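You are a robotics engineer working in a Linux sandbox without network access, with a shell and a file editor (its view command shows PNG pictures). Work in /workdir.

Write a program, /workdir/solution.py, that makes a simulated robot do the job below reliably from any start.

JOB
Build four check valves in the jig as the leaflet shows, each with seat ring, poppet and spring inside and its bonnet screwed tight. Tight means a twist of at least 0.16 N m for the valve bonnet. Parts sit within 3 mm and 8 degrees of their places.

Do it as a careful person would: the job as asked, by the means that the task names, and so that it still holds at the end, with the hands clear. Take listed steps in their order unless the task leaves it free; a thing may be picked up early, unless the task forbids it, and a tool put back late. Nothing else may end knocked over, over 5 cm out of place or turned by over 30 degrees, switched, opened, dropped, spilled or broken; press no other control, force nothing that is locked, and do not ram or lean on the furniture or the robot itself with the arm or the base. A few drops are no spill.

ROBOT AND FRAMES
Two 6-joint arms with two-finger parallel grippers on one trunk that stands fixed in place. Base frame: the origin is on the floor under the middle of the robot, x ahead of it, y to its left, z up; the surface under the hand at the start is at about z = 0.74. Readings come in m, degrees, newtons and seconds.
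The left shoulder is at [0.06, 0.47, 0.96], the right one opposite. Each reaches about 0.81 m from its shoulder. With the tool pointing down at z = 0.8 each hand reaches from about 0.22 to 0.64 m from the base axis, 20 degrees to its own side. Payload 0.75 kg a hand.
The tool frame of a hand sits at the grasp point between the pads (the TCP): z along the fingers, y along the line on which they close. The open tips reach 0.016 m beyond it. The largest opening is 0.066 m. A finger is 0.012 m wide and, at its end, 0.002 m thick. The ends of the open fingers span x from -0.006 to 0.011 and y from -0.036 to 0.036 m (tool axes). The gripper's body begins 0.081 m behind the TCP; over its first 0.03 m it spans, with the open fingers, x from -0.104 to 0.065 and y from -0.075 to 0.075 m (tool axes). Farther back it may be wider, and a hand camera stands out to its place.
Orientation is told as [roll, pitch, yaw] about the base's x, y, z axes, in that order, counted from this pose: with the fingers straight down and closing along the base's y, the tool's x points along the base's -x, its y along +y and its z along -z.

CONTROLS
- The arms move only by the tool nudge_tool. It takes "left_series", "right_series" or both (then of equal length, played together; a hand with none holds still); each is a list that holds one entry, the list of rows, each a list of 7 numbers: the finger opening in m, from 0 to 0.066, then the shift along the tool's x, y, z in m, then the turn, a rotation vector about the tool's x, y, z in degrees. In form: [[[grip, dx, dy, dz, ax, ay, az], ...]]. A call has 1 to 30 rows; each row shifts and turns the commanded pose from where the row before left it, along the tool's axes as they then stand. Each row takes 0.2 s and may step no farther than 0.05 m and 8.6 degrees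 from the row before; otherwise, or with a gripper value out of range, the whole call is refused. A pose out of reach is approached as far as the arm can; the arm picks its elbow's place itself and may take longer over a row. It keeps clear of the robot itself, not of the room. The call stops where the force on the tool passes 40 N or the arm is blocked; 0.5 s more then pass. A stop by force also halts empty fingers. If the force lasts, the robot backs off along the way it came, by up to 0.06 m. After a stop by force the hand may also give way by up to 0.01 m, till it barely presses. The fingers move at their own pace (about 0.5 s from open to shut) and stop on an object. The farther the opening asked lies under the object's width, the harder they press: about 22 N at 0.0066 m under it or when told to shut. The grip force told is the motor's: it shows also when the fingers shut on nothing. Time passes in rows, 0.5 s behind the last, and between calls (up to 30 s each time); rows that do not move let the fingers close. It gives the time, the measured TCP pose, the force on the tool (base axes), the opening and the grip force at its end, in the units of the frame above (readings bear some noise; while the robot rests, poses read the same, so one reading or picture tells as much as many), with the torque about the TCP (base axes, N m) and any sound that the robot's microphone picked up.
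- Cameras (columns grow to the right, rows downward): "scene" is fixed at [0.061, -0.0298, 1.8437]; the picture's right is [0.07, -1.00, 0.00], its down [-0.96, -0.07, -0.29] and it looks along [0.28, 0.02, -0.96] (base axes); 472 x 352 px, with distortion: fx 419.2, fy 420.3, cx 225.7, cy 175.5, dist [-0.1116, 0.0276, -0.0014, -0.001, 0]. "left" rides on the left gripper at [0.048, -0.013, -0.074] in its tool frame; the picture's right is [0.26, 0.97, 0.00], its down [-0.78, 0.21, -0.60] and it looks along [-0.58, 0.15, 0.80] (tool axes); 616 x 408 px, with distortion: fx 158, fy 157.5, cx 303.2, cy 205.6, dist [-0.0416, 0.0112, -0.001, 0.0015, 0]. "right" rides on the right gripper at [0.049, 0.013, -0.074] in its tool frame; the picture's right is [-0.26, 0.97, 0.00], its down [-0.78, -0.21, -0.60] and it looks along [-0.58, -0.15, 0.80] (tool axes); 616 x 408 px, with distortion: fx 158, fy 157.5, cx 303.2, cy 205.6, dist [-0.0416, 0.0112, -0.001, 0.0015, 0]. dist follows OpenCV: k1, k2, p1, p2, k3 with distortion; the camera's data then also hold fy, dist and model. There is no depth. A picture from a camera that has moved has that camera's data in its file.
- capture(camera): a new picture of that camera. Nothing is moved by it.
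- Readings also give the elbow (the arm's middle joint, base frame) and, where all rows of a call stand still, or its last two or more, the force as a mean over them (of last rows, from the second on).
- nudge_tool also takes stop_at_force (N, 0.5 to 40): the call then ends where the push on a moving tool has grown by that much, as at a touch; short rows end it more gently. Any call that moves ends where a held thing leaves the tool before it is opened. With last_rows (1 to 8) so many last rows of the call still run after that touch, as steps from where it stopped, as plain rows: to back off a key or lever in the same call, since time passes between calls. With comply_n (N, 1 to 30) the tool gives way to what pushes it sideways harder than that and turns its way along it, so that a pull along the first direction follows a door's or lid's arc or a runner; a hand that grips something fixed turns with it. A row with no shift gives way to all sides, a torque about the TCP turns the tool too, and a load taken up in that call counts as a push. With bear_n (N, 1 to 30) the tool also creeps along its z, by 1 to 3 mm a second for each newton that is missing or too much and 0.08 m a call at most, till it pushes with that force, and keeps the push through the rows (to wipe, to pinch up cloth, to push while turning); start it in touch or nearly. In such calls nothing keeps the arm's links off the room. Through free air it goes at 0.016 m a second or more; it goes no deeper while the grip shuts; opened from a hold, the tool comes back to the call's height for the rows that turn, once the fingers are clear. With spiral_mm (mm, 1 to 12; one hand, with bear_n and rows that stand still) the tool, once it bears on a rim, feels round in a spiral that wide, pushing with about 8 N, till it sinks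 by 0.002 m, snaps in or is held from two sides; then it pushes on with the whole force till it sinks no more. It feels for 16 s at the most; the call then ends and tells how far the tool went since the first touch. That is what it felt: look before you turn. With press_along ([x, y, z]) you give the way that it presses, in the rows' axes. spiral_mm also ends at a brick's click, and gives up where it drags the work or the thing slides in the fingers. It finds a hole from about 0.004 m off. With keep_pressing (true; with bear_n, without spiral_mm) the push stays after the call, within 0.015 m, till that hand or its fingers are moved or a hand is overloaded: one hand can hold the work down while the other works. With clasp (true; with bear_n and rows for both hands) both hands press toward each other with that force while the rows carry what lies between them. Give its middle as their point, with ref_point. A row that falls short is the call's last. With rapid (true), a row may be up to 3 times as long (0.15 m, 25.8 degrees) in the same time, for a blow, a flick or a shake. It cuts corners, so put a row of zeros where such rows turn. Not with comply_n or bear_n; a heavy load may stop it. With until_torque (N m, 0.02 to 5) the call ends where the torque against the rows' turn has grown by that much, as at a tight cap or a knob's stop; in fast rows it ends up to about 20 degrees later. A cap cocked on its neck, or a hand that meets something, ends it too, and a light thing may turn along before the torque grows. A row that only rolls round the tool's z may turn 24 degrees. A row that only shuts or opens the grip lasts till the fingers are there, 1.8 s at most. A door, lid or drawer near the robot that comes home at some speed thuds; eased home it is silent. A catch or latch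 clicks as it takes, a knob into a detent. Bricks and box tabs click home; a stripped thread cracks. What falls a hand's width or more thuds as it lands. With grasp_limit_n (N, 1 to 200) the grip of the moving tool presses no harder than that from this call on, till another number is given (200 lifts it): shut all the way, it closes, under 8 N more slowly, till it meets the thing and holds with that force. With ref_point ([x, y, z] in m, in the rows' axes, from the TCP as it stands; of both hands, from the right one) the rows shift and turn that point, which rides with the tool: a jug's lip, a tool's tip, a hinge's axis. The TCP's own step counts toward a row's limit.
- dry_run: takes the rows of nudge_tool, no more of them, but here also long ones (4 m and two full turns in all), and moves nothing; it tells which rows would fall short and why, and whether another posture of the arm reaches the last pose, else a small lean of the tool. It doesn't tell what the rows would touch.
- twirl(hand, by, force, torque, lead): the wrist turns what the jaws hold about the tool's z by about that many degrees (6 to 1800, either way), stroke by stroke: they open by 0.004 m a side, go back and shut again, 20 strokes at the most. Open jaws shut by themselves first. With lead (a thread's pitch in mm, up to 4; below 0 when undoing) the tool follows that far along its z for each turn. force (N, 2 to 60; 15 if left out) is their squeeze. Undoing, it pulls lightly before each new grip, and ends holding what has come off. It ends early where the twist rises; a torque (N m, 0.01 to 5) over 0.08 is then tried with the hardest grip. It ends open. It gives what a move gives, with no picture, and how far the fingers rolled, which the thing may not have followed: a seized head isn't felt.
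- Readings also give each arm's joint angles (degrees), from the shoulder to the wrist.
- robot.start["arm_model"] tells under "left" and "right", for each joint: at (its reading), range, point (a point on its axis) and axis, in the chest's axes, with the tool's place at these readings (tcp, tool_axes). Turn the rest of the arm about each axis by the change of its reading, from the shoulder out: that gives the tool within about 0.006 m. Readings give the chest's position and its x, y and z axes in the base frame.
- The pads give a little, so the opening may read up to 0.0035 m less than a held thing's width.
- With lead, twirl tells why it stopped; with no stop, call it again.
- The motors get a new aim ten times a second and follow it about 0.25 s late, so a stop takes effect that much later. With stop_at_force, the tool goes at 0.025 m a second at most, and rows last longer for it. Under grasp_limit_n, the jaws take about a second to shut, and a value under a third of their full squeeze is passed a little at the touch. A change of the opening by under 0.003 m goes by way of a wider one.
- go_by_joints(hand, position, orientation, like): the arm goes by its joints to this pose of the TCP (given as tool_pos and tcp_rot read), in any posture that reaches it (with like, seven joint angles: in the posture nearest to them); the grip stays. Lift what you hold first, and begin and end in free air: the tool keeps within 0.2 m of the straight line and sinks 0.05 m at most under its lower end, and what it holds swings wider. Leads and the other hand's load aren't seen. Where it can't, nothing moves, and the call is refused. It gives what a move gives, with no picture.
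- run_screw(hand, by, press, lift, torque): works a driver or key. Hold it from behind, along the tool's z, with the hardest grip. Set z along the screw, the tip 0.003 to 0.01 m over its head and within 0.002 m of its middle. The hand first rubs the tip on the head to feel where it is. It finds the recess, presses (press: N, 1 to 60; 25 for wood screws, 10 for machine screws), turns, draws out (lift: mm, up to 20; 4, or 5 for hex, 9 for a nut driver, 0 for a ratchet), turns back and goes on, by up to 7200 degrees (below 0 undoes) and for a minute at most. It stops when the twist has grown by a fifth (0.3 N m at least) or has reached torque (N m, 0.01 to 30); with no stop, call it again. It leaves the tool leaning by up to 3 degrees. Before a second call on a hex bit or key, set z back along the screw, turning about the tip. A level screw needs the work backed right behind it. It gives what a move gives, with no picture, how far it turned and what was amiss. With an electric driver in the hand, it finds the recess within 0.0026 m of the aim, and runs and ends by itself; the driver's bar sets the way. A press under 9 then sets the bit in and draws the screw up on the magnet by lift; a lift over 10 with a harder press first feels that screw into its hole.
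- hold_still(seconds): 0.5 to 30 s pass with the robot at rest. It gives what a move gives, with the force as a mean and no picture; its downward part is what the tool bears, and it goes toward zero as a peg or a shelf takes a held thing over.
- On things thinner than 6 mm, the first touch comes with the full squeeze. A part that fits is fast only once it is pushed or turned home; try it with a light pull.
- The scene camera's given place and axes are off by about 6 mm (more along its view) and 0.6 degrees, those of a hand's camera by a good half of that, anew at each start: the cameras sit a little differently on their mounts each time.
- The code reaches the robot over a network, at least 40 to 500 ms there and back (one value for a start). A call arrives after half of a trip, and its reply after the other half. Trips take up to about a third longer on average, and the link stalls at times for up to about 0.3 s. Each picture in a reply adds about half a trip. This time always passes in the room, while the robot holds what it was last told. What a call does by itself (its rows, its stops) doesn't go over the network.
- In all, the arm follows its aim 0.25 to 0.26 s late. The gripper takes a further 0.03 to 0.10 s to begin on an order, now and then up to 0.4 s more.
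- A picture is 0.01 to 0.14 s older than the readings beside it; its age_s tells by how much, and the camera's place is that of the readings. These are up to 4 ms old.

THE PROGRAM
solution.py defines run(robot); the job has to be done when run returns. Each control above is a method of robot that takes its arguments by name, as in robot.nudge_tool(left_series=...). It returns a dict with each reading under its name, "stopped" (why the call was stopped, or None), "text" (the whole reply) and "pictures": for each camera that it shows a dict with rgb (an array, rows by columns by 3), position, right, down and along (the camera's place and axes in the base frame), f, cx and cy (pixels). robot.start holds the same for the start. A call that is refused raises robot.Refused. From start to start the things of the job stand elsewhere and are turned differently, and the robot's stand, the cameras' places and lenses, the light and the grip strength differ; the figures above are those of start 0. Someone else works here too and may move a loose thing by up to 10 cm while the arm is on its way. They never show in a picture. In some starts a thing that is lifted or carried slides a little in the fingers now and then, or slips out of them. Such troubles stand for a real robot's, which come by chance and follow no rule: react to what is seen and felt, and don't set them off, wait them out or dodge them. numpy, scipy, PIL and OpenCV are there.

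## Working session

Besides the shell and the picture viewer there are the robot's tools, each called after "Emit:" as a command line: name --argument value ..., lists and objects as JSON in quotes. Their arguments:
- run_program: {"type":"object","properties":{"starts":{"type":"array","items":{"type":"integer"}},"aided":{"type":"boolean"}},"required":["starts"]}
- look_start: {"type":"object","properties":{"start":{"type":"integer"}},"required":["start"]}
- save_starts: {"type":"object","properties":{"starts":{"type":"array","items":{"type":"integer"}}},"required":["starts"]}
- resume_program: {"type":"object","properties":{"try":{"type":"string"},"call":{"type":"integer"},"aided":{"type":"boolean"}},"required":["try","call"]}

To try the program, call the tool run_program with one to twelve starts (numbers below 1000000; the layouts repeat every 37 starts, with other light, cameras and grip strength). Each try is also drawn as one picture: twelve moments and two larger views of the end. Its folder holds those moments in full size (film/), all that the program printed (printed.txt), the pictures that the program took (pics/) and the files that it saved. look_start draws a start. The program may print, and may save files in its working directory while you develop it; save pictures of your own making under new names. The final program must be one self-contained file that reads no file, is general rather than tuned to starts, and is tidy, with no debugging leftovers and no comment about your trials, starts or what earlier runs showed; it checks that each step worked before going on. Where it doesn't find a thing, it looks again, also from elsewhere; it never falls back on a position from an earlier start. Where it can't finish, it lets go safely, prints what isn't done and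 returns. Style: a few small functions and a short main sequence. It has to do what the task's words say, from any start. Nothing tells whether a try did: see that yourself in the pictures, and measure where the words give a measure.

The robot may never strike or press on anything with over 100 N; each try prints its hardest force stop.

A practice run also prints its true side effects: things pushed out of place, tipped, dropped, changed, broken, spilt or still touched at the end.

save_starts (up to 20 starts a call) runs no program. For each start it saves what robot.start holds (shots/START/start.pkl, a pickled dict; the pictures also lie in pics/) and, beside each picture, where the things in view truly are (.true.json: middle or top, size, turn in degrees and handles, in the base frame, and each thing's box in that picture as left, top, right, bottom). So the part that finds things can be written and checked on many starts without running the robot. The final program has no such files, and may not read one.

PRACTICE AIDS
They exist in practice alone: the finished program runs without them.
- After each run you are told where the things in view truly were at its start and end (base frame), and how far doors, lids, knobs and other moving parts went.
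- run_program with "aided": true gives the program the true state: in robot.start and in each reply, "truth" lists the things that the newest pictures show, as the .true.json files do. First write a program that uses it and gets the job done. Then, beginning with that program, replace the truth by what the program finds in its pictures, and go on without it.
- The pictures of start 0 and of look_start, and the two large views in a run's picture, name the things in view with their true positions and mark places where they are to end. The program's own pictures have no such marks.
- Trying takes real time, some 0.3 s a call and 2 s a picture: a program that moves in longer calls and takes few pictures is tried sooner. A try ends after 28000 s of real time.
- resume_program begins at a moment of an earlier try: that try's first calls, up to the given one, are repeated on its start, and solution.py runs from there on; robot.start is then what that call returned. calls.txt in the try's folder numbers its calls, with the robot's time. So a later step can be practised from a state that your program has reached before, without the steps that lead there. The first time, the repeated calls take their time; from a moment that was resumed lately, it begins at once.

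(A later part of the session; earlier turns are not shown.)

```bash
cd /workdir && sed -n 300,560p src/g_*.py; cat logwrap.py
```

```text
def sight_target(bench, hand, n, carried=False):
    """Look at the load and at what it is to go in or on. Gives the pose, on the nest's floor, to centre it on."""
    kind, view, place = hand.load.kind, look_at_jig(bench, hand), bench.nests[n].copy()
    if sight_load(hand, view, covers_of(bench, n), slides(kind) if carried else np.zeros((1, 3))) < 0.3 and carried:
        raise Mishap(f"the {kind.name} is not seen in the fingers")
    if bench.valves[n]:
        index = 2 if kind is SPRING else 0
        guide = bench.valves[n][index]
        pose, share = track(view, guide.kind, guide.pose, [1, 1, 0.5, 0, 0, 2 * guide.kind.six_sided], covers_of(bench, n, index))
        place[:2, 3] = (pose if share > 0.35 else guide.pose)[:2, 3]
    return place


def feel_in(bench, hand, n, heading, place, shift):
    """Lower the load, shifted by so much, into a valve. Gives where its foot is then seen over the nest's floor."""
    kind = hand.load.kind
    hand.move(shift @ holding_over(hand, place, kind.entry + 5 * MM, heading), rests=1)
    place = sight_target(bench, hand, n)
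    hand.settle(shift @ holding_over(hand, place, kind.entry + 2.5 * MM, heading), 0.6 * MM, 1.5 * MM, 10)
    hand.lower(shift @ holding_over(hand, place, kind.release, heading), wiggle=True)
    place = sight_target(bench, hand, n)
    return at(inv(place) @ hand.pose, hand.load.pose[:3, 3])


def insert(bench, hand, n, heading):
    """Carry the load to a nest, feel it in, and let go once it is seen to be inside.

    The aim is a little short of the middle, since a hand that lands on a rim slides outwards."""
    kind = hand.load.kind
    bench.travel(hand, holding_over(hand, bench.nests[n], kind.entry + 14 * MM, heading))
    place = sight_target(bench, hand, n, carried=True)
    for out, aside in ((-0.7, 0), (-2.4, 0), (1, 0), (-0.7, 1.5), (-0.7, -1.5), (-0.7, 0)):
        shift = frame(at(frame(turn=np.radians(heading) * UP), [out * MM, aside * MM, 0]))
        foot = feel_in(bench, hand, n, heading, place, shift)
        if foot[2] < (kind.entry + kind.release) / 2 + 1.2 * MM and norm(foot[:2]) < 3 * MM:
            return let_go(hand)
    raise Mishap(f"the {kind.name} does not go in")


def sight_placed(bench, hand, kind, n, heights):
    """Look for a part on top of valve n at one of these heights. Gives its pose, or None."""
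    view, covers = look_at_jig(bench, hand), covers_of(bench, n, KINDS.index(kind))
    guesses = [pose for height in heights for pose in turned(kind, bench.nests[n] @ frame(height * UP))]
    pose, share = locate(view, kind, guesses, [1, 1, 2, 0, 0, 15 * kind.six_sided], covers)
    if kind is SPRING:
        share = sample(materials(view)["dark"], view.pixel(at(pose, prism(6.5, 19, 16)))[None]).mean() - 0.15
    return pose if share > 0.48 else None


def confirm(bench, hand, kind, n, from_here=True):
    """Whether a part is seen to rest in its place, from where the hand is or else from above; if so it is listed there."""
    top = at(bench.nests[n], (max(kind.seat + kind.height, BODY.height) + 0.045) * UP)
    for shift in [None] * from_here + [(0.01, 0, 0), (0.025, 0.015, -0.01), (-0.02, -0.02, -0.01)]:
        if shift:
            bench.travel(hand, looking_at(hand, top + shift))
        pose = sight_placed(bench, hand, kind, n, [kind.seat])
        if pose is not None:
            bench.valves[n].append(Part(kind, pose))
            return True
    return False


def empty(bench, hand):
    """Get a hand into free air, with its load put back where it came from."""
    if hand.width < 4 * MM:
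        hand.load = None
    elif hand.grip == 0 and not hand.load:
        hand.set_grip(min(OPEN, hand.width + 10 * MM))
    if hand.adrift or hand.pose[2, 3] < TABLE + 0.11:
        hand.rise(max(0.03, TABLE + 0.115 - hand.pose[2, 3]))
    if hand.load:
        hand.load.width = hand.width
        sight_load(hand, hand.look(), shifts=slides(hand.load.kind))
        set_down(bench, hand, hand.origin)


def recover(bench):
    """Empty the hands, and find whatever has gone astray."""
    for hand in bench.hands:
        empty(bench, hand)
    hand = min(bench.hands, key=lambda hand: hand.pose[2, 3])
    search(bench, hand, at(hand.pose, TIP))


def persist(bench, step, *details):
    """Do a step, and after a mishap clear up and begin it again."""
    for attempt in range(12):
        try:
            if attempt:
                recover(bench)
            return step(bench, *details)
        except Mishap as mishap:
            trouble = mishap
            print("trying again:", mishap)
    raise Stuck(str(trouble))


def bring(bench, way, n=None):
    """Follow a plan to valve n, or else to a free spot. False if there is none."""
    if way:
        hand, part, lean, heading, goal = way
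        bench.failures.append((hand, part.middle, heading))
        pick(bench, hand, part, lean, heading)
        if n is None:
            set_down(bench, hand, goal)
        else:
            insert(bench, hand, n, heading_of(goal))
            if not confirm(bench, hand, part.kind, n):
                raise Mishap(f"the {part.kind.name} does not rest in its place")
        bench.failures.pop()
    return bool(way)


def raise_fallen(bench):
    for _ in range(6):
        if not any(bring(bench, plan_raising(bench, part)) for part in bench.loose if not part.stands):
            return


def clear_behind_jig(bench):
    """Fetch the parts from between the jig and the leaflet, where built valves would bar the way."""
    raise_fallen(bench)
    for _ in range(8):
        behind = [part for part in bench.loose if (np.abs(at(inv(bench.station), part.middle)[:2] - (0.1, 0)) < (0.06, 0.135)).all()]
        if not any(bring(bench, plan(bench, [part])) for part in behind if part.stands):
            return


def fit(bench, kind, n):
    """Bring a part of this kind into valve n, by way of a free spot if no one hand can take it there."""
    nearer = min(bench.hands, key=lambda hand: apart_by(SHOULDER[hand.side], bench.nests[n][:3, 3]))
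    if bench.missing(kind) > 0 and confirm(bench, nearer, kind, n, from_here=False):
        return
    for turn in range(1, 7):
        raise_fallen(bench)
        if bring(bench, plan(bench, bench.standing(kind), n, LEANS if turn > 2 else LEANS[:-2]), n):
            return
        if turn != 4 and bring(bench, plan(bench, bench.standing(kind))):
            continue
        if kind is RING and any(drag_clear(bench, ring) for ring in bench.standing(kind)):
            recover(bench)
        else:
            survey(bench)
    raise Stuck(f"no {kind.name} is to be found within reach")


# ---------------------------------------------------------------- screwing a bonnet tight

WIDE, TIGHT_HEIGHT, TIGHT_TWIST = 0.05, 28 * MM, 0.35


def plan_strokes(bench, n):
    """The hand, lean and middle heading with most room for strokes of a sixth of a turn."""
    options = []
    for hand in bench.hands:
        for lean in LEANS:
            costs = bench.costs(hand, at(bench.nests[n], 44 * MM * UP), WIDE, lean, bench.valves[n])
            worst = np.max([np.roll(costs, k) for k in range(-6, 7)], 0) + lean / 15
            options.append((worst.min(), hand, lean, HEADINGS[worst.argmin()]))
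    if not cheapest(options):
        raise Stuck("there is no room to turn the bonnet")
    return cheapest(options)


def twist(hand):
    return hand.read("moment") @ hand.pose[:3, 2]


def screw(bench, n):
    """Turn a bonnet clockwise stroke by stroke until it is felt to be tight and seen to be down."""
    hand, lean, middle = plan_strokes(bench, n)
    bonnet = bench.valves[n][-1]

    def arc(start, end, height=44 * MM):
        return [tips_at(np.r_[bonnet.pose[:2, 3], PLATE + height], lean, heading)
                for heading in np.linspace(start, end, 2 + int(abs(end - start) / 5))]

    def sight():
        pose = sight_placed(bench, hand, BONNET, n, [30.5 * MM, TIGHT_HEIGHT, BONNET.seat])
        if pose is None:
            raise Mishap("the bonnet is not seen on its valve")
        bonnet.pose = pose

    hand.grip = WIDE
    bench.travel(hand, arc(middle, middle, 0.095)[0])
    sight()
    start = middle + sixth(yaw_of(bonnet.pose) + 30 - middle)
    hand.move(*arc(middle, start, 0.085))
    for stroke in range(30):
        hand.settle(arc(start, start)[0], MM, MM, 4)
        if stroke % 6 == 0:
            look_at_jig(bench, hand)
            hand.settle(arc(start, start)[0], MM, MM, 4)
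        hand.set_grip(0)
        try:
            hand.move(*arc(start, middle - 30)[1:], learn=0.3, rests=2, until_torque=0.25)
        except Stopped:
            pivot = frame(bonnet.pose[:3, 3] + hand.aim[:3, 3] - hand.pose[:3, 3])
            for _ in range(3):
                if twist(hand) > -TIGHT_TWIST:
                    hand.send([pivot @ frame(turn=np.radians(-3) * UP) @ inv(pivot) @ hand.aim], rests=3)
        felt = -twist(hand)
        hand.set_grip(WIDE)
        if felt > TIGHT_TWIST or hand.adrift:
            break
        start = middle + 30
        hand.move(*arc(middle - 30, start)[1:])
    hand.rise(0.05)
    sight()
    if felt < TIGHT_TWIST or bonnet.pose[2, 3] > PLATE + TIGHT_HEIGHT + 2 * MM:
        raise Mishap("the bonnet is not yet tight")
    bench.tight.add(n)


# ---------------------------------------------------------------- the job

def build(bench):
    """Follow the leaflet: one kind of part after the other, each for all four valves."""
    persist(bench, survey)
    persist(bench, clear_behind_jig)
    for kind, n in itertools.product(KINDS, np.argsort([abs(nest[1, 3]) for nest in bench.nests])):
        persist(bench, fit, kind, n)
        if kind is BONNET:
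            persist(bench, screw, n)


def park(bench):
    for hand in bench.hands:
        empty(bench, hand)
        bench.travel(hand, rest_pose(hand))


def run(robot):
    hands, bench = [Hand(robot, side) for side in SHOULDER], None
    try:
        bench = set_up(hands)
        build(bench)
    except Stuck as reason:
        print("stopped:", reason)
        print("not done:", bench.unfinished() if bench else "all four valves")
    try:
        if bench:
            persist(bench, park)
    except Stuck as reason:
        print("the hands could not be parked:", reason)


import pickle, base64, io, sys, time, traceback
np.set_printoptions(precision=4, suppress=True, linewidth=200)
LOG = []; CALLS = [globals().get('BASE', 0)]; TXT = open('log.txt', 'w'); RB = []; _print = print
def mm(p): return (np.asarray(p)*1e3).round(1)
def say(*a): _print(CALLS[0], *a, file=TXT, flush=True)
T0 = time.time(); MISHAPS = [0]
def print(*a):
    say('PRINT', *a); _print(CALLS[0], *a); MISHAPS[0] += 1
    if MISHAPS[0] > globals().get('CAP', 10): say('CAPPED'); raise KeyboardInterrupt
def note(*a): LOG.append(('note', {}, {'note': a}))
class Logged:
    def __init__(s, r):
        s.r = r; s.start = r.start; s.Refused = r.Refused; LOG.append(('start', {}, r.start)); s.truth = r.start.get('truth'); RB.append(s)
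    def __getattr__(s, n):
        def f(**k):
            if time.time()-T0 > globals().get('LIMIT', 5000): say('TIME LIMIT'); raise KeyboardInterrupt
            r = getattr(s.r, n)(**k); CALLS[0] += 1; keep = dict(r, call=CALLS[0]); s.truth = r.get('truth', s.truth)
            keep['pictures'] = {c: dict(p, rgb=None) for c, p in r.get('pictures', {}).items()}
            LOG.append((n, k, keep))
            odd = [l for l in r['text'].split('\n') if not l.startswith(('left', 'right', 'chest', 'time', 'truth', 'stops so', 'stopped'))] if n != 'capture' else []
            if odd or r['stopped']: say('   !', n, r['stopped'], str(odd)[:300])
            return r
        return f
def tr(name, p):
    T = [t for t in RB[0].truth or [] if name in t['name']]
    if not T: return ''
    t = min(T, key=lambda t: norm(np.array(t['centre'])-p))
    return 'T%s z%s tilt %s yaw %s' % (mm(np.array(t['centre'][:2])-p[:2]), mm(np.array(t['foot_top_z'])-PLATE), t['tilt'], t['yaw'])
def checkpoint(name, B, *more):
    keep = [(h.robot, h.reading) for h in B.hands]
    for h in B.hands: h.robot = h.reading = None
    class P(pickle.Pickler):
        def persistent_id(s, o): return o.name if isinstance(o, Kind) else '#'+o.__name__ if isinstance(o, type) and globals().get(o.__name__) is o and 'scipy' not in o.__module__ else None
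    f = io.BytesIO(); P(f).dump((B, *more)); note('checkpoint', name, CALLS[0], f.getvalue())
    for h, k in zip(B.hands, keep): h.robot, h.reading = k
def restore(robot):
    class U(pickle.Unpickler):
        def persistent_load(s, o): return globals()[o[1:]] if o[0]=='#' else [k for k in KINDS if k.name == o][0]
    x = U(io.BytesIO(base64.b64decode(STATE))).load()
    for h in x[0].hands: h.robot, h.reading = robot, robot.start; h.__dict__.setdefault('posture', [50, 15, 0, 80, 0, 84, 50]); h.__dict__.setdefault('origin', None); h.__dict__.setdefault('trim', np.zeros(6))
    x[0].__dict__.setdefault('tight', set()); x[0].__dict__.setdefault('failures', []); x[0].__dict__.setdefault('phantoms', [])
    return x
def hook(name, before=None, after=None, owner=None):
    f = getattr(owner, name) if owner else globals().get(name)
    if f is None: return
    def g(*a, **k):
        if before: before(*a, **k)
        r = f(*a, **k)
        if after: after(r, *a, **k)
        return r
    if owner: setattr(owner, name, g)
    else: globals()[name] = g
def _desc(p): return '%s yaw %.1f tilt %.1f' % (mm(p[:3,3]), yaw_of(p), np.degrees(np.arccos(min(1, p[2,2]))))
LAST = {}
def _tracked(r, view, kind, pose, *a, **k): note('fit', kind.name, inv(view.pose)@r[0], r[1]); LAST['share'] = r[1]
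_track = track; _locate = locate
def track(view, kind, *a, **k):
    r = _track(view, kind, *a, **k)
    if not LAST.get('multi'): _tracked(r, view, kind, None)
    return r
def locate(view, kind, *a, **k):
    LAST['multi'] = True; r = _locate(view, kind, *a, **k); LAST['multi'] = False; _tracked(r, view, kind, None)
    return r
hook('track_jig', after=lambda r, *a, **k: (note('jig', r[0], r[2]), LAST.update(jig=r[2])))
hook('look', after=lambda v, h: note('view', h.side, v.pose, h.mount, v.opening), owner=Hand)
hook('survey', after=lambda r, B, *a: say('survey', [(p.kind.name[:3]+'_'*(not p.stands), *mm(p.middle[:2]).round().astype(int).tolist()) for p in B.loose], [sum(p.kind is k for p in B.loose) for k in KINDS], 'trays', trays(B)))
def trays(B): return [(*mm(p[k[1], :2]).tolist(), round(float(yaw_of(TRAY_TURNS[k[0]])), 1)) for p, v in zip(TRAY_PLACES, B.tray_votes) for k in [np.unravel_index(v.argmax(), v.shape)]]
def _g(h): return mm(at(h.load.pose, h.load.kind.grip_height*UP)-TIP)
def _over(h, place): return mm(at(h.pose, h.load.pose[:3,3])-place[:3,3])
hook('pick', lambda B, h, p, *a: (LAST.update(c0=CALLS[0]), say(' pick', p.kind.name, h.side, tuple(int(x) for x in a), _desc(p.pose), '%.2f' % p.likeness)),
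     lambda r, B, h, p, *a: say('   gripped', mm(h.width), h.read('grasp_force'), _g(h)))
hook('close_in', after=lambda r, h, p, l, hd: say('   closed in', mm(at(h.pose, TIP)-p.hold(hd)[0])))
hook('set_grip', after=lambda r, h, o: o == 0 and LAST.get('c0') and (say('   shut', mm(h.width), mm(at(h.pose, TIP))), LAST.update(c0=0)), owner=Hand)
hook('sight_loose', after=lambda r, v, p, *a: say('   loose', _desc(p.pose), '%.2f' % LAST['share'], tr(p.kind.name, p.middle)))
def _load0(h, *a, **k): LAST['load'] = h.load.pose.copy()
def _load1(r, h, *a, **k):
    d = vector(inv(LAST['load'])@h.load.pose)
    say('   load', _g(h), 'change', mm(d[:3]), np.degrees(d[3:]).round(1), '%.2f' % r, 'w', mm(h.width), tr(h.load.kind.name, at(h.pose, h.load.middle)))
hook('sight_load', _load0, _load1)
hook('sight_target', after=lambda r, B, h, n, *a, **k: (LAST.update(place=r), say('   target', mm(r[:2,3]-B.nests[n][:2,3]), '%.2f' % LAST['share'], 'jig %.2f' % LAST['jig'], 'off', mm(at(h.offset, r[:3,3])-r[:3,3]), 'AT', _over(h, r))))
hook('insert', lambda B, h, n, hd: say(' insert', n, '%.0f' % hd))
hook('feel_in', after=lambda r, B, h, n, hd, p, e: say('   FELT', h.load.kind.name, mm(r), 'shift', mm(e[:2, 3]), 'tips %.1f' % mm(at(h.pose, TIP)[2]-PLATE), h.read('force')))
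hook('lower', after=lambda r, h, g, **k: say('     lower', mm(at(h.pose, TIP)-at(g, TIP)), h.read('force')), owner=Hand)
hook('set_down', lambda B, h, p, *a: say(' set_down', mm(at(p, TIP)), 'lean %.0f heading %.0f' % (lean_of(p), heading_of(p))), lambda r, B, *a: say('   put', _desc(B.loose[-1].pose)))
hook('drag_clear', lambda B, p: say(' drag', mm(p.middle)))
def _p0(h, pt, *a): LAST.update(path=[at(h.pose, pt)], pt=pt)
hook('step', after=lambda r, h, *a: LAST['path'].append(at(h.pose, LAST['pt'])), owner=Hand)
hook('centre', _p0, lambda r, h, pt, t, w: say('     centre', ' '.join('%.1f,%.1f,%.1f' % tuple(mm(p-t)) for p in LAST['path'])), owner=Hand)
hook('sink', _p0, lambda r, h, pt, z, *a: say('     sink', ' '.join('%.1f,%.1f,%.1f' % tuple(mm(p-np.r_[LAST['path'][0][:2], z])) for p in LAST['path']), 'fz %.0f' % h.read('force')[2]), owner=Hand)
hook('wiggle', after=lambda r, h, *a: say('     wiggled', a, mm(at(h.pose, TIP)), h.read('force')), owner=Hand)
hook('settle', before=lambda h, *a, **k: LAST.update(c=CALLS[0]), after=lambda r, h, g, *a, **k: CALLS[0]-LAST['c'] > 4 and say('     settle', r, CALLS[0]-LAST['c'], mm(at(h.pose, TIP)-at(g, TIP))), owner=Hand)
hook('confirm', after=lambda r, B, h, k, n, *a, **kw: say('   CONFIRM', k.name, n, r and _desc(inv(B.nests[n])@B.valves[n][-1].pose), '%.2f' % LAST['share'], tr(k.name, B.nests[n][:3,3]+.03*UP)))
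hook('sight_placed', after=lambda r, B, h, k, n, *a: say('   placed', k.name, n, r is not None and _desc(inv(B.nests[n])@r), '%.2f' % LAST['share']))
hook('search', after=lambda r, B, *a: say('searched', [B.missing(k) for k in KINDS], [(p.kind.name[:3], *mm(p.middle[:2]).round().astype(int).tolist(), round(p.likeness, 2), p.stands) for p in B.loose[-2:]]))
hook('plan_strokes', after=lambda r, B, n: say(' strokes', n, r[0].side, r[1:]))
hook('twist', after=lambda r, h: say('   twist %.2f' % r, 'w', mm(h.read('gripper_width')), 'hd %.1f' % heading_of(h.pose)))
DONE = []
_persist = persist
def persist(B, step, *d):
    key = ' '.join([step.__name__.replace('g', 'survey') if step.__name__ == 'g' else step.__name__]+[getattr(x, 'name', str(x)) for x in d])
    if globals().get('SKIP') and not DONE and key != SKIP: return
    if globals().get('NOSCREW') and key.startswith('screw'): B.tight.add(d[0]); return
    if globals().get('STOP') and key.startswith(STOP): raise KeyboardInterrupt
    DONE.append(key); say('STEP', key, 't=%.0f' % max(h.reading['time_s'] for h in B.hands)); checkpoint(key, B)
    return _persist(B, step, *d)
if globals().get('SKIP'):
    set_up = lambda hands: restore(RB[0])[0]
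    _init = Hand.__init__
    Hand.__init__ = lambda s, *a: None
_run = run
def run(robot):
    t = time.time()
    try: _run(Logged(robot))
    except KeyboardInterrupt: pass
    except Exception:
        say(traceback.format_exc()); raise
    finally:
        pickle.dump(LOG, open('log.pkl', 'wb')); say('END real %.0f s' % (time.time()-t))
```

```bash
cd /workdir && ls runs | grep 037 | tr '\n' ' '; for s in 28 29 32 34; do echo "== $s"; grep -n -E "STEP fit bonnet|FELT bonnet|CONFIRM bonnet|PRINT" runs/037_start$s/log.txt | awk '/STEP fit bonnet/{f=1} f' | cut -c1-190 | head -24; done
```

```text
037_start25 037_start26 037_start27 037_start28 037_start29 037_start30 037_start31 037_start32 037_start33 037_start34 037_start35 037_start36 == 28
429:796 STEP fit bonnet 2 t=1513
452:837    FELT bonnet [ 0.9  1.8 35.4] shift [-0.4  0.5] tips 49.0 [-15.5  17.7   3.9]
454:841    CONFIRM bonnet 2 [ 0.4  0.8 32.6] yaw 8.8 tilt 0.0 0.64 T[-32.1 242.1] z[-8. 38.] tilt 0 yaw -36.0
482:990 PRINT trying again: the bonnet is not yet tight
492:1008 STEP fit bonnet 1 t=1982
513:1043    FELT bonnet [ 0.5 -0.2 33.4] shift [-0.4 -0.6] tips 46.7 [-11.7 -11.9   1.7]
515:1047    CONFIRM bonnet 1 [-0.5  0.4 33.4] yaw 54.8 tilt 0.0 0.78 T[-31.7 306.1] z[-8. 38.] tilt 0 yaw -36.0
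543:1184 STEP fit bonnet 3 t=2395
557:1203 PRINT trying again: stopped in row 14 (left hand): the held thing left the tool; the commanded pose is now the measured one
597:1276    FELT bonnet [ 1.5  1.9 34.9] shift [-0.4  0.5] tips 45.8 [ 2.3 -2.4  8.3]
602:1289    CONFIRM bonnet 3 False 0.40 T[ 0.6 -0.9] z[29. 86.] tilt 12 yaw -81.0
603:1289 PRINT trying again: the bonnet does not rest in its place
609:1394    CONFIRM bonnet 3 False 0.42 T[ 0.6 -0.9] z[29. 86.] tilt 12 yaw -81.0
623:1408 PRINT trying again: stopped in row 15 (left hand): the held thing left the tool; the commanded pose is now the measured one
629:1515    CONFIRM bonnet 3 False 0.43 T[ 0.6 -0.9] z[29. 86.] tilt 12 yaw -81.0
631:1518 PRINT trying again: the bonnet is no longer where it was
637:1625    CONFIRM bonnet 3 False 0.42 T[ 0.6 -0.9] z[29. 86.] tilt 12 yaw -81.0
639:1630 PRINT trying again: the bonnet is no longer where it was
645:1738    CONFIRM bonnet 3 False 0.41 T[ 0.6 -0.9] z[29. 86.] tilt 12 yaw -81.0
647:1741 PRINT trying again: the bonnet is no longer where it was
== 29
439:792 STEP fit bonnet 2 t=1326
460:826    FELT bonnet [-0.8  0.9 33.6] shift [-0.4  0.5] tips 45.0 [ 1.2 -2.5  9.1]
462:830    CONFIRM bonnet 2 [-0.1  0.  32.9] yaw 9.1 tilt 0.0 0.68 
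490:969 STEP fit bonnet 1 t=1704
513:1003    FELT bonnet [ 0.4  0.6 36. ] shift [-0.4 -0.5] tips 48.1 [11.  11.5 12.7]
516:1010    CONFIRM bonnet 1 [-0.3 -0.3 32.6] yaw 50.0 tilt 0.0 0.49 T[1.4 1.2] z[31. 84.] tilt 11 yaw -159.0
520:1013 PRINT trying again: the bonnet is not seen on its valve
524:1016 PRINT trying again: the bonnet is not seen on its valve
528:1019 PRINT trying again: the bonnet is not seen on its valve
532:1022 PRINT trying again: the bonnet is not seen on its valve
536:1025 PRINT trying again: the bonnet is not seen on its valve
540:1028 PRINT trying again: the bonnet is not seen on its valve
544:1031 PRINT trying again: the bonnet is not seen on its valve
548:1034 PRINT trying again: the bonnet is not seen on its valve
552:1037 PRINT trying again: the bonnet is not seen on its valve
556:1040 PRINT trying again: the bonnet is not seen on its valve
== 32
426:776 STEP fit bonnet 2 t=1267
446:805    FELT bonnet [ 0.6  1.1 33.5] shift [-0.4  0.5] tips 45.8 [ 10.  -11.2  10.6]
451:818    CONFIRM bonnet 2 False 0.33 
452:818 PRINT trying again: the bonnet does not rest in its place
458:925    CONFIRM bonnet 2 False 0.37 
480:965    FELT bonnet [-0.7  0.4 35. ] shift [-0.5  0.4] tips 49.4 [-6.   4.2 21.2]
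485:978    CONFIRM bonnet 2 False 0.27 
486:978 PRINT trying again: the bonnet does not rest in its place
513:1058    FELT bonnet [-4.3 -2.4 36.8] shift [-0.4  0.6] tips 49.0 [-9.   8.5  1.6]
522:1077    FELT bonnet [ 0.3 -1.1 35.5] shift [-1.4  2. ] tips 47.0 [-16.6  18.5   4.8]
524:1081 PRINT trying again: the way is out of the left arm's reach
527:1081 PRINT trying again: the way is out of the left arm's reach
530:1081 PRINT trying again: the way is out of the left arm's reach
533:1081 PRINT trying again: the way is out of the left arm's reach
536:1081 PRINT trying again: the way is out of the left arm's reach
539:1081 PRINT trying again: the way is out of the left arm's reach
542:1082 PRINT trying again: the way is out of the left arm's reach
545:1082 PRINT trying again: the way is out of the left arm's reach
== 34
397:700 STEP fit bonnet 3 t=1199
419:732    FELT bonnet [ 1.3  1.9 35.4] shift [-0.4  0.5] tips 45.1 [13.  -9.9  9.8]
424:745    CONFIRM bonnet 3 False 0.28 
425:745 PRINT trying again: the bonnet does not rest in its place
431:852    CONFIRM bonnet 3 False 0.28 
452:880    FELT bonnet [ 1.7 -0.4 30.6] shift [-0.6  0.4] tips 40.6 [-10.4  12.3   4.5]
457:893    CONFIRM bonnet 3 False 0.25 
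458:893 PRINT trying again: the bonnet does not rest in its place
464:1000    CONFIRM bonnet 3 False 0.21 
489:1039    FELT bonnet [-2.7  1.3 44.9] shift [-0.6  0.4] tips 57.8 [-8.5  7.7  8.3]
498:1057    FELT bonnet [ 0.2 -1.4 44.9] shift [-2.   1.4] tips 57.4 [-8.   5.5 10.6]
512:1089    FELT bonnet [-1.8 -0.6 41.2] shift [ 0.8 -0.6] tips 52.3 [-10.3  10.8  12.9]
522:1105    FELT bonnet [ 1.7 -0.3 40.8] shift [0.3 1.6] tips 50.6 [ 1.2  1.  12.9]
531:1124    FELT bonnet [-1.7 -2.  39.2] shift [-1.4 -0.8] tips 49.1 [ 4.6 -0.7  9.4]
534:1126 PRINT trying again: the way is out of the left arm's reach
546:1250    CONFIRM bonnet 3 False 0.27 
586:1321    FELT bonnet [-1.6 -3.4 43.4] shift [-0.5  0.4] tips 55.8 [-7.8  7.9  6.9]
591:1335 PRINT trying again: stopped in row 10 (left hand): the force on the tool passed its limit at 40 N (the readings are from after the stop); the commanded pose is now the measured one
602:1459    CONFIRM bonnet 3 False 0.26 
627:1503    FELT bonnet [ 0.5 -0.7 35.1] shift [-0.4 -0.6] tips 47.5 [13.6 13.3  9.3]
632:1516    CONFIRM bonnet 3 False 0.33 
633:1516 PRINT trying again: the bonnet does not rest in its place
639:1625    CONFIRM bonnet 3 False 0.43 
642:1714 PRINT trying again: the bonnet is no longer where it was
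```

```bash
cd /workdir && cat t93.py; cat devlib.py; cat t92.py; cat ed.py
```

```text
# estimated foot of seated loads (out, side) per start and hand
import re,glob,sys,numpy as np
for f in sorted(glob.glob('runs/%03d_*/log.txt'%int(sys.argv[1]))):
    out=[]
    for l in open(f):
        w=l.split()
        if len(w)<2: continue
        if w[1]=='pick': kind=w[2]; side=w[4] if kind=='seat' else w[3]
        if w[1]=='insert': a=np.radians(float(w[3]))
        if w[1]=='target': e=np.array(re.search(r'AT \[(.*?)\]',l).group(1).split(),float)
        if w[1]=='FELT' and kind in('body','bonnet'): out.append('%s%s %.1f,%.1f,%.1f'%(kind[2],side[0].upper(),e[0]*np.cos(a)+e[1]*np.sin(a),-e[0]*np.sin(a)+e[1]*np.cos(a),e[2]))
    print(f[14:16],' | '.join(out[:9]))
import glob,pickle,json,sys,time
for _f in sorted(glob.glob('/workdir/src/[a-y]_*.py')): exec(compile(open(_f).read(),_f,'exec'))
np.set_printoptions(precision=4,suppress=True,linewidth=200)
def mm(p): return (np.asarray(p)*1e3).round(1)
def save(n,im): cv2.imwrite(n,np.clip(im[...,::-1] if im.ndim==3 else im,0,255).astype(np.uint8))
def draw(view,items,sc=3,crop=None,gamma=1,r=4):
    rgb=view.rgb if crop is None else cv2.getRectSubPix(view.rgb,(crop[2],crop[3]),(crop[0]+(crop[2]-1)/2,crop[1]+(crop[3]-1)/2))
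    o=np.array([0,0] if crop is None else crop[:2])
    im=np.clip(cv2.resize(255*(rgb/255)**gamma,None,fx=sc,fy=sc,interpolation=cv2.INTER_CUBIC),0,255).astype(np.uint8)
    for uv,col in items:
        for p in np.reshape(uv,(-1,2)):
            if np.abs(p).max()<2000: cv2.circle(im,tuple(np.round(((p-o+.5)*sc-.5)*4).astype(int).tolist()),r,col,-1,cv2.LINE_AA,2)
    return im
def tile(ims,n):
    h=max(i.shape[0] for i in ims); w=max(i.shape[1] for i in ims)
    ims=[np.pad(i,((0,h-i.shape[0]),(0,w-i.shape[1]),(0,0))) for i in ims]; ims+=[ims[0]*0]*(-len(ims)%n)
    return np.vstack([np.hstack(ims[i:i+n]) for i in range(0,len(ims),n)])
def label(im,t):
    im=np.ascontiguousarray(im); cv2.putText(im,t,(3,13),0,.45,(0,0,0),3); cv2.putText(im,t,(3,13),0,.45,(255,255,0),1); return im
KN={k.name:k for k in KINDS}
class Fake:
    def __init__(s,start): s.start=start
def run_dir(r): return r if '/' in r else glob.glob('/workdir/runs/'+('%03d_start%s'%(int(r.split(':')[0]),r.split(':')[1])))[0]
_C={}
def load_log(run):
    run=run_dir(run)
    if run not in _C: _C.clear(); _C[run]=pickle.load(open(run+'/log.pkl','rb'))
    return _C[run]
def views(run,want=None):
    L=load_log(run); reading=None
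    cs=[r['call'] for n,k,r in L if n=='capture']; files=dict(zip(cs,sorted(glob.glob(run_dir(run)+'/pics/*.png'),key=lambda f:int(f.split('/')[-1].split('_')[0]))[-len(cs):]))
    for i,(n,k,r) in enumerate(L):
        if 'left_tool_pos' in r: reading=r
        if n=='capture' and (want is None or r['call'] in want):
            ns=[]
            for m,_,q in L[i+1:i+200]:
                if m!='note': break
                ns.append(q['note'])
            p=r['pictures'][k['camera']]; vn=[x for x in ns if x[0]=='view']
            if not vn: continue
            _,side,pose,mount,opening=vn[0]; v=View(dict(p,rgb=cv2.imdecode(p['rgb'],1) if p['rgb'] is not None else cv2.imread(files[r['call']])[...,::-1].copy()),pose); v.picture=p
            v.side,v.mount,v.opening,v.notes,v.call,v.truth,v.reading=side,mount,opening,ns,r['call'],r.get('truth'),reading
            Hand.hide_fingers(v,v); yield v
def overlay(v):
    it=[]; best={}
    for n in v.notes:
        if n[0]=='fit' and (n[1] not in best or n[3]>best[n[1]][3]-.03): best[n[1]]=n
        if n[0]=='jig': it.append((v.pixel(jig_edges(v,n[1])[:,:3],n[1]),(0,0,255)))
    for n in best.values():
        e,o=KN[n[1]].shape.seen_from(inv(n[2])[:3,3]); it.append((v.pixel(e[:,:3],n[2]),(255,0,0)))
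    return it
def state(run,key=None):
    import io
    class U(pickle.Unpickler):
        def persistent_load(s,o): return globals()[o[1:]] if o[0]=='#' else KN[o]
    c=[r['note'] for n,k,r in load_log(run) if n=='note' and r['note'][0]=='checkpoint' and key in (None,r['note'][1])][0]
    B=U(io.BytesIO(c[3])).load()[0]; rd=[r for n,k,r in load_log(run) if r.get('call',0)<=c[2] and 'left_tool_pos' in r][-1]
    for h in B.hands: h.reading=rd
    return B
def crops(items,mode='co',n=6):
    ims=[]
    for run,calls in items:
        for v in views(run,set(calls)):
            it=overlay(v) if 'o' in mode else []
            if 'f' in mode: im=draw(v,it,1,r=2)
            else:
                u=v.pixel(TIP,inv(v.mount)); im=draw(v,it,2.2,(int(u[0])-55,int(u[1])-100,110,130),r=3)
            ims.append(label(im,'%s %d %s'%(run,v.call,' '.join('%.2f'%n[-1] for n in v.notes if n[0] in('fit','jig'))[:30])))
    save('v/a.png',tile(ims,min(len(ims),n)))
def track_of(run,name,near,rad=.15):
    """print changes in the truth of things of this name"""
    seen={}
    for n,k,r in load_log(run):
        for t in r.get('truth') or []:
            if name in t['name'] and norm(np.array(t['centre'][:2])-near)<rad:
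                key=(tuple(np.round(np.array(t['centre'])/.003)),round(t['tilt']/10))
                if key not in seen: seen[key]=1; print(r.get('call'),n,mm(t['centre']),t['tilt'],t['yaw'])
def big(items,n=4,w=170,h=150,sc=2.0,ov=True):
    ims=[]
    for run,calls in items:
        for v in views(run,set(calls)):
            u=v.pixel(TIP,inv(v.mount)); ims.append(label(draw(v,overlay(v) if ov else [],sc,(int(u[0])-w//2,int(u[1])-h+35,w,h),r=3),'%s %d'%(run,v.call)))
    save('v/a.png',tile(ims,n))
from devlib import *
def caps(run,a,b): return [r['call'] for n,k,r in load_log(run) if n=='capture' and a<=r['call']<=b]
if __name__=='__main__':
    A=sys.argv[1:]; items=[]
    for x in A:
        run,a,b=x.split(','); items.append((run,caps(run,int(a),int(b)))); print(items[-1])
    big(items,n=5,w=130,h=130,sc=2.4)
import os
def _p(f):
    for c in (f,'/workdir/'+f,'/workdir/src/'+f):
        if os.path.exists(c): return c
    raise FileNotFoundError(f)
def sub(f,a,b,n=1):
    f=_p(f); s=open(f).read(); assert a in s,(f,a); open(f,'w').write(s.replace(a,b,n))
def cut(f,a,b,new):
    """replace from the start of a up to (not including) b"""
    f=_p(f); s=open(f).read(); i=s.index(a); j=s.index(b,i) if b else len(s); open(f,'w').write(s[:i]+new+s[j:])
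```

```bash
cd /workdir && python t93.py 37; sed -n 490,520p runs/037_start29/log.txt | cut -c1-200; sed -n 426,452p runs/037_start32/log.txt | cut -c1-200; sed -n 397,425p runs/037_start34/log.txt | cut -c1-200
```

```text
25 dL 0.1,-0.8,0.0 | dR 0.4,0.0,1.5 | dL -0.0,-2.2,-0.5 | dL -0.6,0.1,0.8
26 dL 0.5,-0.2,0.1 | dR -0.0,0.4,0.5 | dL 0.1,0.3,-0.6 | dL 0.0,0.1,-0.2 | nL 0.1,-0.2,36.5 | nL -0.6,0.6,32.6 | nL 0.2,0.1,32.8 | nL 0.4,0.5,32.6
27 dL 0.2,0.3,-0.2 | dR 0.4,0.1,0.4 | dL 0.4,0.9,0.9 | dR 0.4,0.1,-0.0 | nL -0.1,0.8,32.9 | nR -0.4,-0.0,33.5 | nL -0.0,1.1,32.4 | nL -0.3,1.1,32.2
28 dL -1.0,-0.3,-0.4 | dR 0.8,0.1,0.8 | dL -1.1,-0.1,-1.1 | dR 0.6,-0.4,0.9 | nL -1.8,-0.8,35.4 | nR 0.5,0.1,33.4 | nL -2.4,-0.5,34.9
29 dL -0.1,-1.2,-0.3 | dL 0.7,-1.3,0.2 | dL -0.8,-0.7,0.9 | dL 0.1,-1.0,0.8 | nL 0.0,-1.2,33.6 | nR -0.1,0.7,36.0
30 dL -0.3,-0.3,0.1 | dR -0.0,-0.1,1.5 | dL 0.2,-0.3,0.5 | dL -0.6,0.2,-0.1
31 dL 0.9,-0.4,0.8 | dR 0.7,0.0,-0.0 | dL 3.2,-0.2,7.5 | dL 2.1,0.1,0.6
32 dL -0.3,-0.2,-0.2 | dR -0.5,0.1,0.9 | dL 0.3,0.1,-0.2 | dL -1.3,0.2,0.2 | nL -1.2,-0.5,33.5 | nL 0.1,-0.8,35.0 | nL 4.9,-0.5,36.8 | nL 0.4,1.1,35.5
33 dL -0.5,0.4,0.2 | dR 0.2,0.5,0.5 | dL -0.6,0.5,-0.2 | dR -0.0,-0.3,0.5 | nL -0.9,0.4,32.8 | nR 0.3,-0.5,33.0 | nL -0.8,0.5,32.1 | nR 0.2,-0.4,33.6
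34 dL -1.4,-0.1,0.5 | dR 0.1,0.1,0.6 | dR 0.5,0.9,0.8 | dR -0.1,0.4,1.3 | nL -2.2,-0.5,35.4 | nL -0.6,1.7,30.6 | nL 0.5,-3.0,44.9 | nL 1.0,1.0,44.9 | nL 1.5,-1.1,41.2
35 dR 0.9,-0.0,0.5 | dR 0.3,0.3,1.5 | dR -0.5,0.2,0.5 | dR 0.7,-0.1,0.7
36 dL 0.1,0.2,0.7 | dL 0.4,-0.1,0.4 | dL 0.3,0.1,0.4 | dL 0.1,-0.2,0.2 | nL 0.4,0.0,33.2 | nL 0.7,0.1,33.3 | nL 0.7,0.1,33.3 | nL 0.2,0.2,32.6
969 STEP fit bonnet 1 t=1704
969  pick bonnet right (10, 50) [312.9 -64.6 742. ] yaw 19.8 tilt 0.0 1.00
975    loose [313.8 -64.5 739.9] yaw 19.2 tilt 0.0 0.77 T[-1.8 -0.5] z[-12.  34.] tilt 0 yaw -160.0
977    loose [313.5 -64.5 739.7] yaw 20.0 tilt 0.0 0.75 T[-1.5 -0.5] z[-12.  34.] tilt 0 yaw -160.0
981      centre -0.0,0.7,6.2 -0.1,-0.5,2.4 -1.3,-1.5,-1.9 -0.1,0.2,-1.6
982    loose [313.6 -64.5 739.3] yaw 79.6 tilt 0.0 0.73 T[-1.6 -0.5] z[-12.  34.] tilt 0 yaw -160.0
982      centre -0.1,0.2,-0.2
983      sink 0.0,0.0,2.6 -0.7,-1.2,-0.3 fz 4
983    closed in [-0.9 -1.  -0.6]
984    shut 33.9 [313.6 -63.8 751.8]
985    load [-0.7 -0.3 -0.5] change [ 1.  -1.   0.1] [-0.5 -0.4 -0.1] 0.70 w 33.9 T[-1.1 -1.4] z[-12.  34.] tilt 0 yaw -160.0
985    gripped 33.9 32.8 [-0.7 -0.3 -0.5]
985  insert 1 50
989    load [-0.7 -0.4 -0.8] change [-0.1 -0.1  0.3] [-0.3 -0.1 -0.3] 0.69 w 33.9 T[-1.7 -1.1] z[52. 98.] tilt 0 yaw -160.0
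989    target [ 0.1 -0.3] 0.70 jig 0.94 off [0.6 0.  0.6] AT [ 1.1 -0.3 52.7]
991    load [-0.7 -0.4 -0.8] change [-0.  -0.1  0. ] [-0.1 -0.  -0.1] 0.72 w 33.9 T[-2.2 -0.9] z[45. 92.] tilt 1 yaw -160.0
991    target [ 0.1 -0.4] 0.60 jig 0.90 off [0.7 0.2 0.9] AT [-0.4 -0.6 46.8]
997      wiggled (0.004,) [476.9 -40.7 800.9] [13.1 12.3  9.2]
1000      wiggled (0.004,) [476.9 -40.6 800.7] [13.4 14.2  9.7]
1002      wiggled (0.005,) [477.2 -40.1 800.2] [11.  11.5 12.7]
1002      lower [1.6 2.2 3.7] [11.  11.5 12.7]
1003    load [-0.8 -0.4 -0.8] change [-0.9  0.6 -0. ] [2.6 4.4 0.3] 0.72 w 33.9 T[-2.  -0.8] z[34. 84.] tilt 5 yaw -160.0
1003    target [0.7 0.2] 0.74 jig 0.91 off [0.3 0.3 0.7] AT [-0.6  0.4 36. ]
1003    FELT bonnet [ 0.4  0.6 36. ] shift [-0.4 -0.5] tips 48.1 [11.  11.5 12.7]
1007    placed bonnet 1 False 0.47
1010    placed bonnet 1 [-0.3 -0.3 32.6] yaw 50.0 tilt 0.0 0.49
1010    CONFIRM bonnet 1 [-0.3 -0.3 32.6] yaw 50.0 tilt 0.0 0.49 T[1.4 1.2] z[31. 84.] tilt 11 yaw -159.0
1010 STEP screw 1 t=1779
1010  strokes 1 right [10, np.int64(60)]
1013    placed bonnet 1 False 0.36
1013 PRINT trying again: the bonnet is not seen on its valve
776 STEP fit bonnet 2 t=1267
776  pick bonnet left (15, -50) [382.8  56.2 742. ] yaw 40.0 tilt 0.0 0.96
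781    loose [384.3  59.6 739.4] yaw 48.8 tilt 0.0 0.71 
783    loose [384.5  59.5 738.4] yaw 49.2 tilt 0.0 0.72 
787      centre 0.7,0.0,5.9 0.4,2.2,0.6 -0.2,1.9,-0.1 0.7,-0.6,0.4
788    loose [384.2  59.5 738.9] yaw 49.2 tilt 0.0 0.67 
789      centre 0.9,-0.6,0.9 0.4,-0.0,-0.2
790      sink 0.0,0.0,2.6 -0.1,-0.2,0.4 fz 4
790    closed in [ 0.3 -0.3  0.1]
791    shut 33.8 [384.7  59.  751.8]
792    load [ 2.   0.2 -0.8] change [0.3 1.3 0.1] [-0.5 -0.2 -1.4] 0.63 w 33.8 
792    gripped 33.8 33.1 [ 2.   0.2 -0.8]
792  insert 2 -50
795    load [ 2.1  0.1 -1. ] change [-0.1  0.2  0.2] [-0.1  0.1 -1.8] 0.71 w 33.8 
795    target [ 0.6 -0.2] 0.64 jig 0.91 off [ 0.1 -0.2  0.5] AT [-1.2 -0.6 55.4]
797    load [ 2.2  0.1 -1.1] change [-0.   0.1  0.1] [-0.   0.1 -0.3] 0.71 w 33.8 
797    target [ 0.6 -0.3] 0.65 jig 0.92 off [ 0.2 -0.4  0.6] AT [-1.   1.4 42.4]
804      lower [ 0.1 -0.5  0.4] [ 10.  -11.2  10.6]
805    load [ 2.2  0.1 -1.3] change [0.  0.3 0.2] [ 1.  -0.1 -0.1] 0.71 w 33.8 
805    target [ 0.9 -0.4] 0.71 jig 0.91 off [-0.1 -0.3  1. ] AT [-1.1  0.6 33.5]
805    FELT bonnet [ 0.6  1.1 33.5] shift [-0.4  0.5] tips 45.8 [ 10.  -11.2  10.6]
809    placed bonnet 2 False 0.35
812    placed bonnet 2 False 0.43
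815    placed bonnet 2 False 0.38
818    placed bonnet 2 False 0.33
818    CONFIRM bonnet 2 False 0.33 
818 PRINT trying again: the bonnet does not rest in its place
700 STEP fit bonnet 3 t=1199
700  pick bonnet left (25, -70) [416.4  80.2 742. ] yaw 20.0 tilt 0.0 0.96
705    loose [416.6  75.9 739.4] yaw 19.2 tilt 0.0 0.71 
707    loose [417.   76.2 738.9] yaw 19.3 tilt 0.0 0.68 
710      centre 0.1,0.5,8.4 0.3,1.3,2.7 -0.6,0.3,-0.5
711    loose [416.9  76.4 738.7] yaw 19.6 tilt 0.0 0.73 
711      centre -0.5,0.1,0.7
712      sink 0.0,0.0,3.5 -0.7,1.5,-1.6 fz 5
712    closed in [-1.3  1.6 -1.9]
713    shut 33.8 [417.2  77.3 749.9]
714    load [-0.6 -0.1 -2. ] change [-0.   1.1  0.2] [-0.1 -0.2 -0. ] 0.65 w 33.8 
714    gripped 33.8 30.4 [-0.6 -0.1 -2. ]
714  insert 3 -50
717    load [-0.3 -0.  -2.4] change [0.1 0.4 0.2] [-0.3 -0.3  0.3] 0.65 w 33.8 
717    target [-0.2 -0.5] 0.60 jig 0.83 off [ 0.  -0.6  1.1] AT [-0.2  1.8 52.8]
719    load [-0.2 -0.  -2.6] change [-0.   0.1  0.1] [-0.3 -0.1  0.1] 0.64 w 33.8 
719    target [-0.1 -0.5] 0.63 jig 0.85 off [ 0.1 -0.5  1.2] AT [ 0.2  0.2 46.7]
727      wiggled (0.004,) [532.6  27.4 797.6] [ 7.4 -5.8  6. ]
730      wiggled (0.004,) [533.   26.9 797.3] [-1.2  1.9  7.1]
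731      lower [ 1.2 -1.1  2.1] [13.  -9.9  9.8]
732    load [-0.5 -0.1 -3.1] change [-0.2  2.9  0.9] [13.3  0.8 -0.1] 0.65 w 33.8 
732    target [ 0.2 -0.7] 0.53 jig 0.85 off [-0.  -0.8  1.1] AT [-1.8  1.4 35.4]
732    FELT bonnet [ 1.3  1.9 35.4] shift [-0.4  0.5] tips 45.1 [13.  -9.9  9.8]
736    placed bonnet 3 False 0.33
739    placed bonnet 3 False 0.29
742    placed bonnet 3 False 0.30
745    placed bonnet 3 False 0.28
745    CONFIRM bonnet 3 False 0.28 
745 PRINT trying again: the bonnet does not rest in its place
```

```bash
cd /workdir && python t92.py 37:29,995,1012 37:34,720,746
```

```text
('37:29', [1003, 1007, 1010])
('37:34', [732, 736, 739, 742, 745])
```

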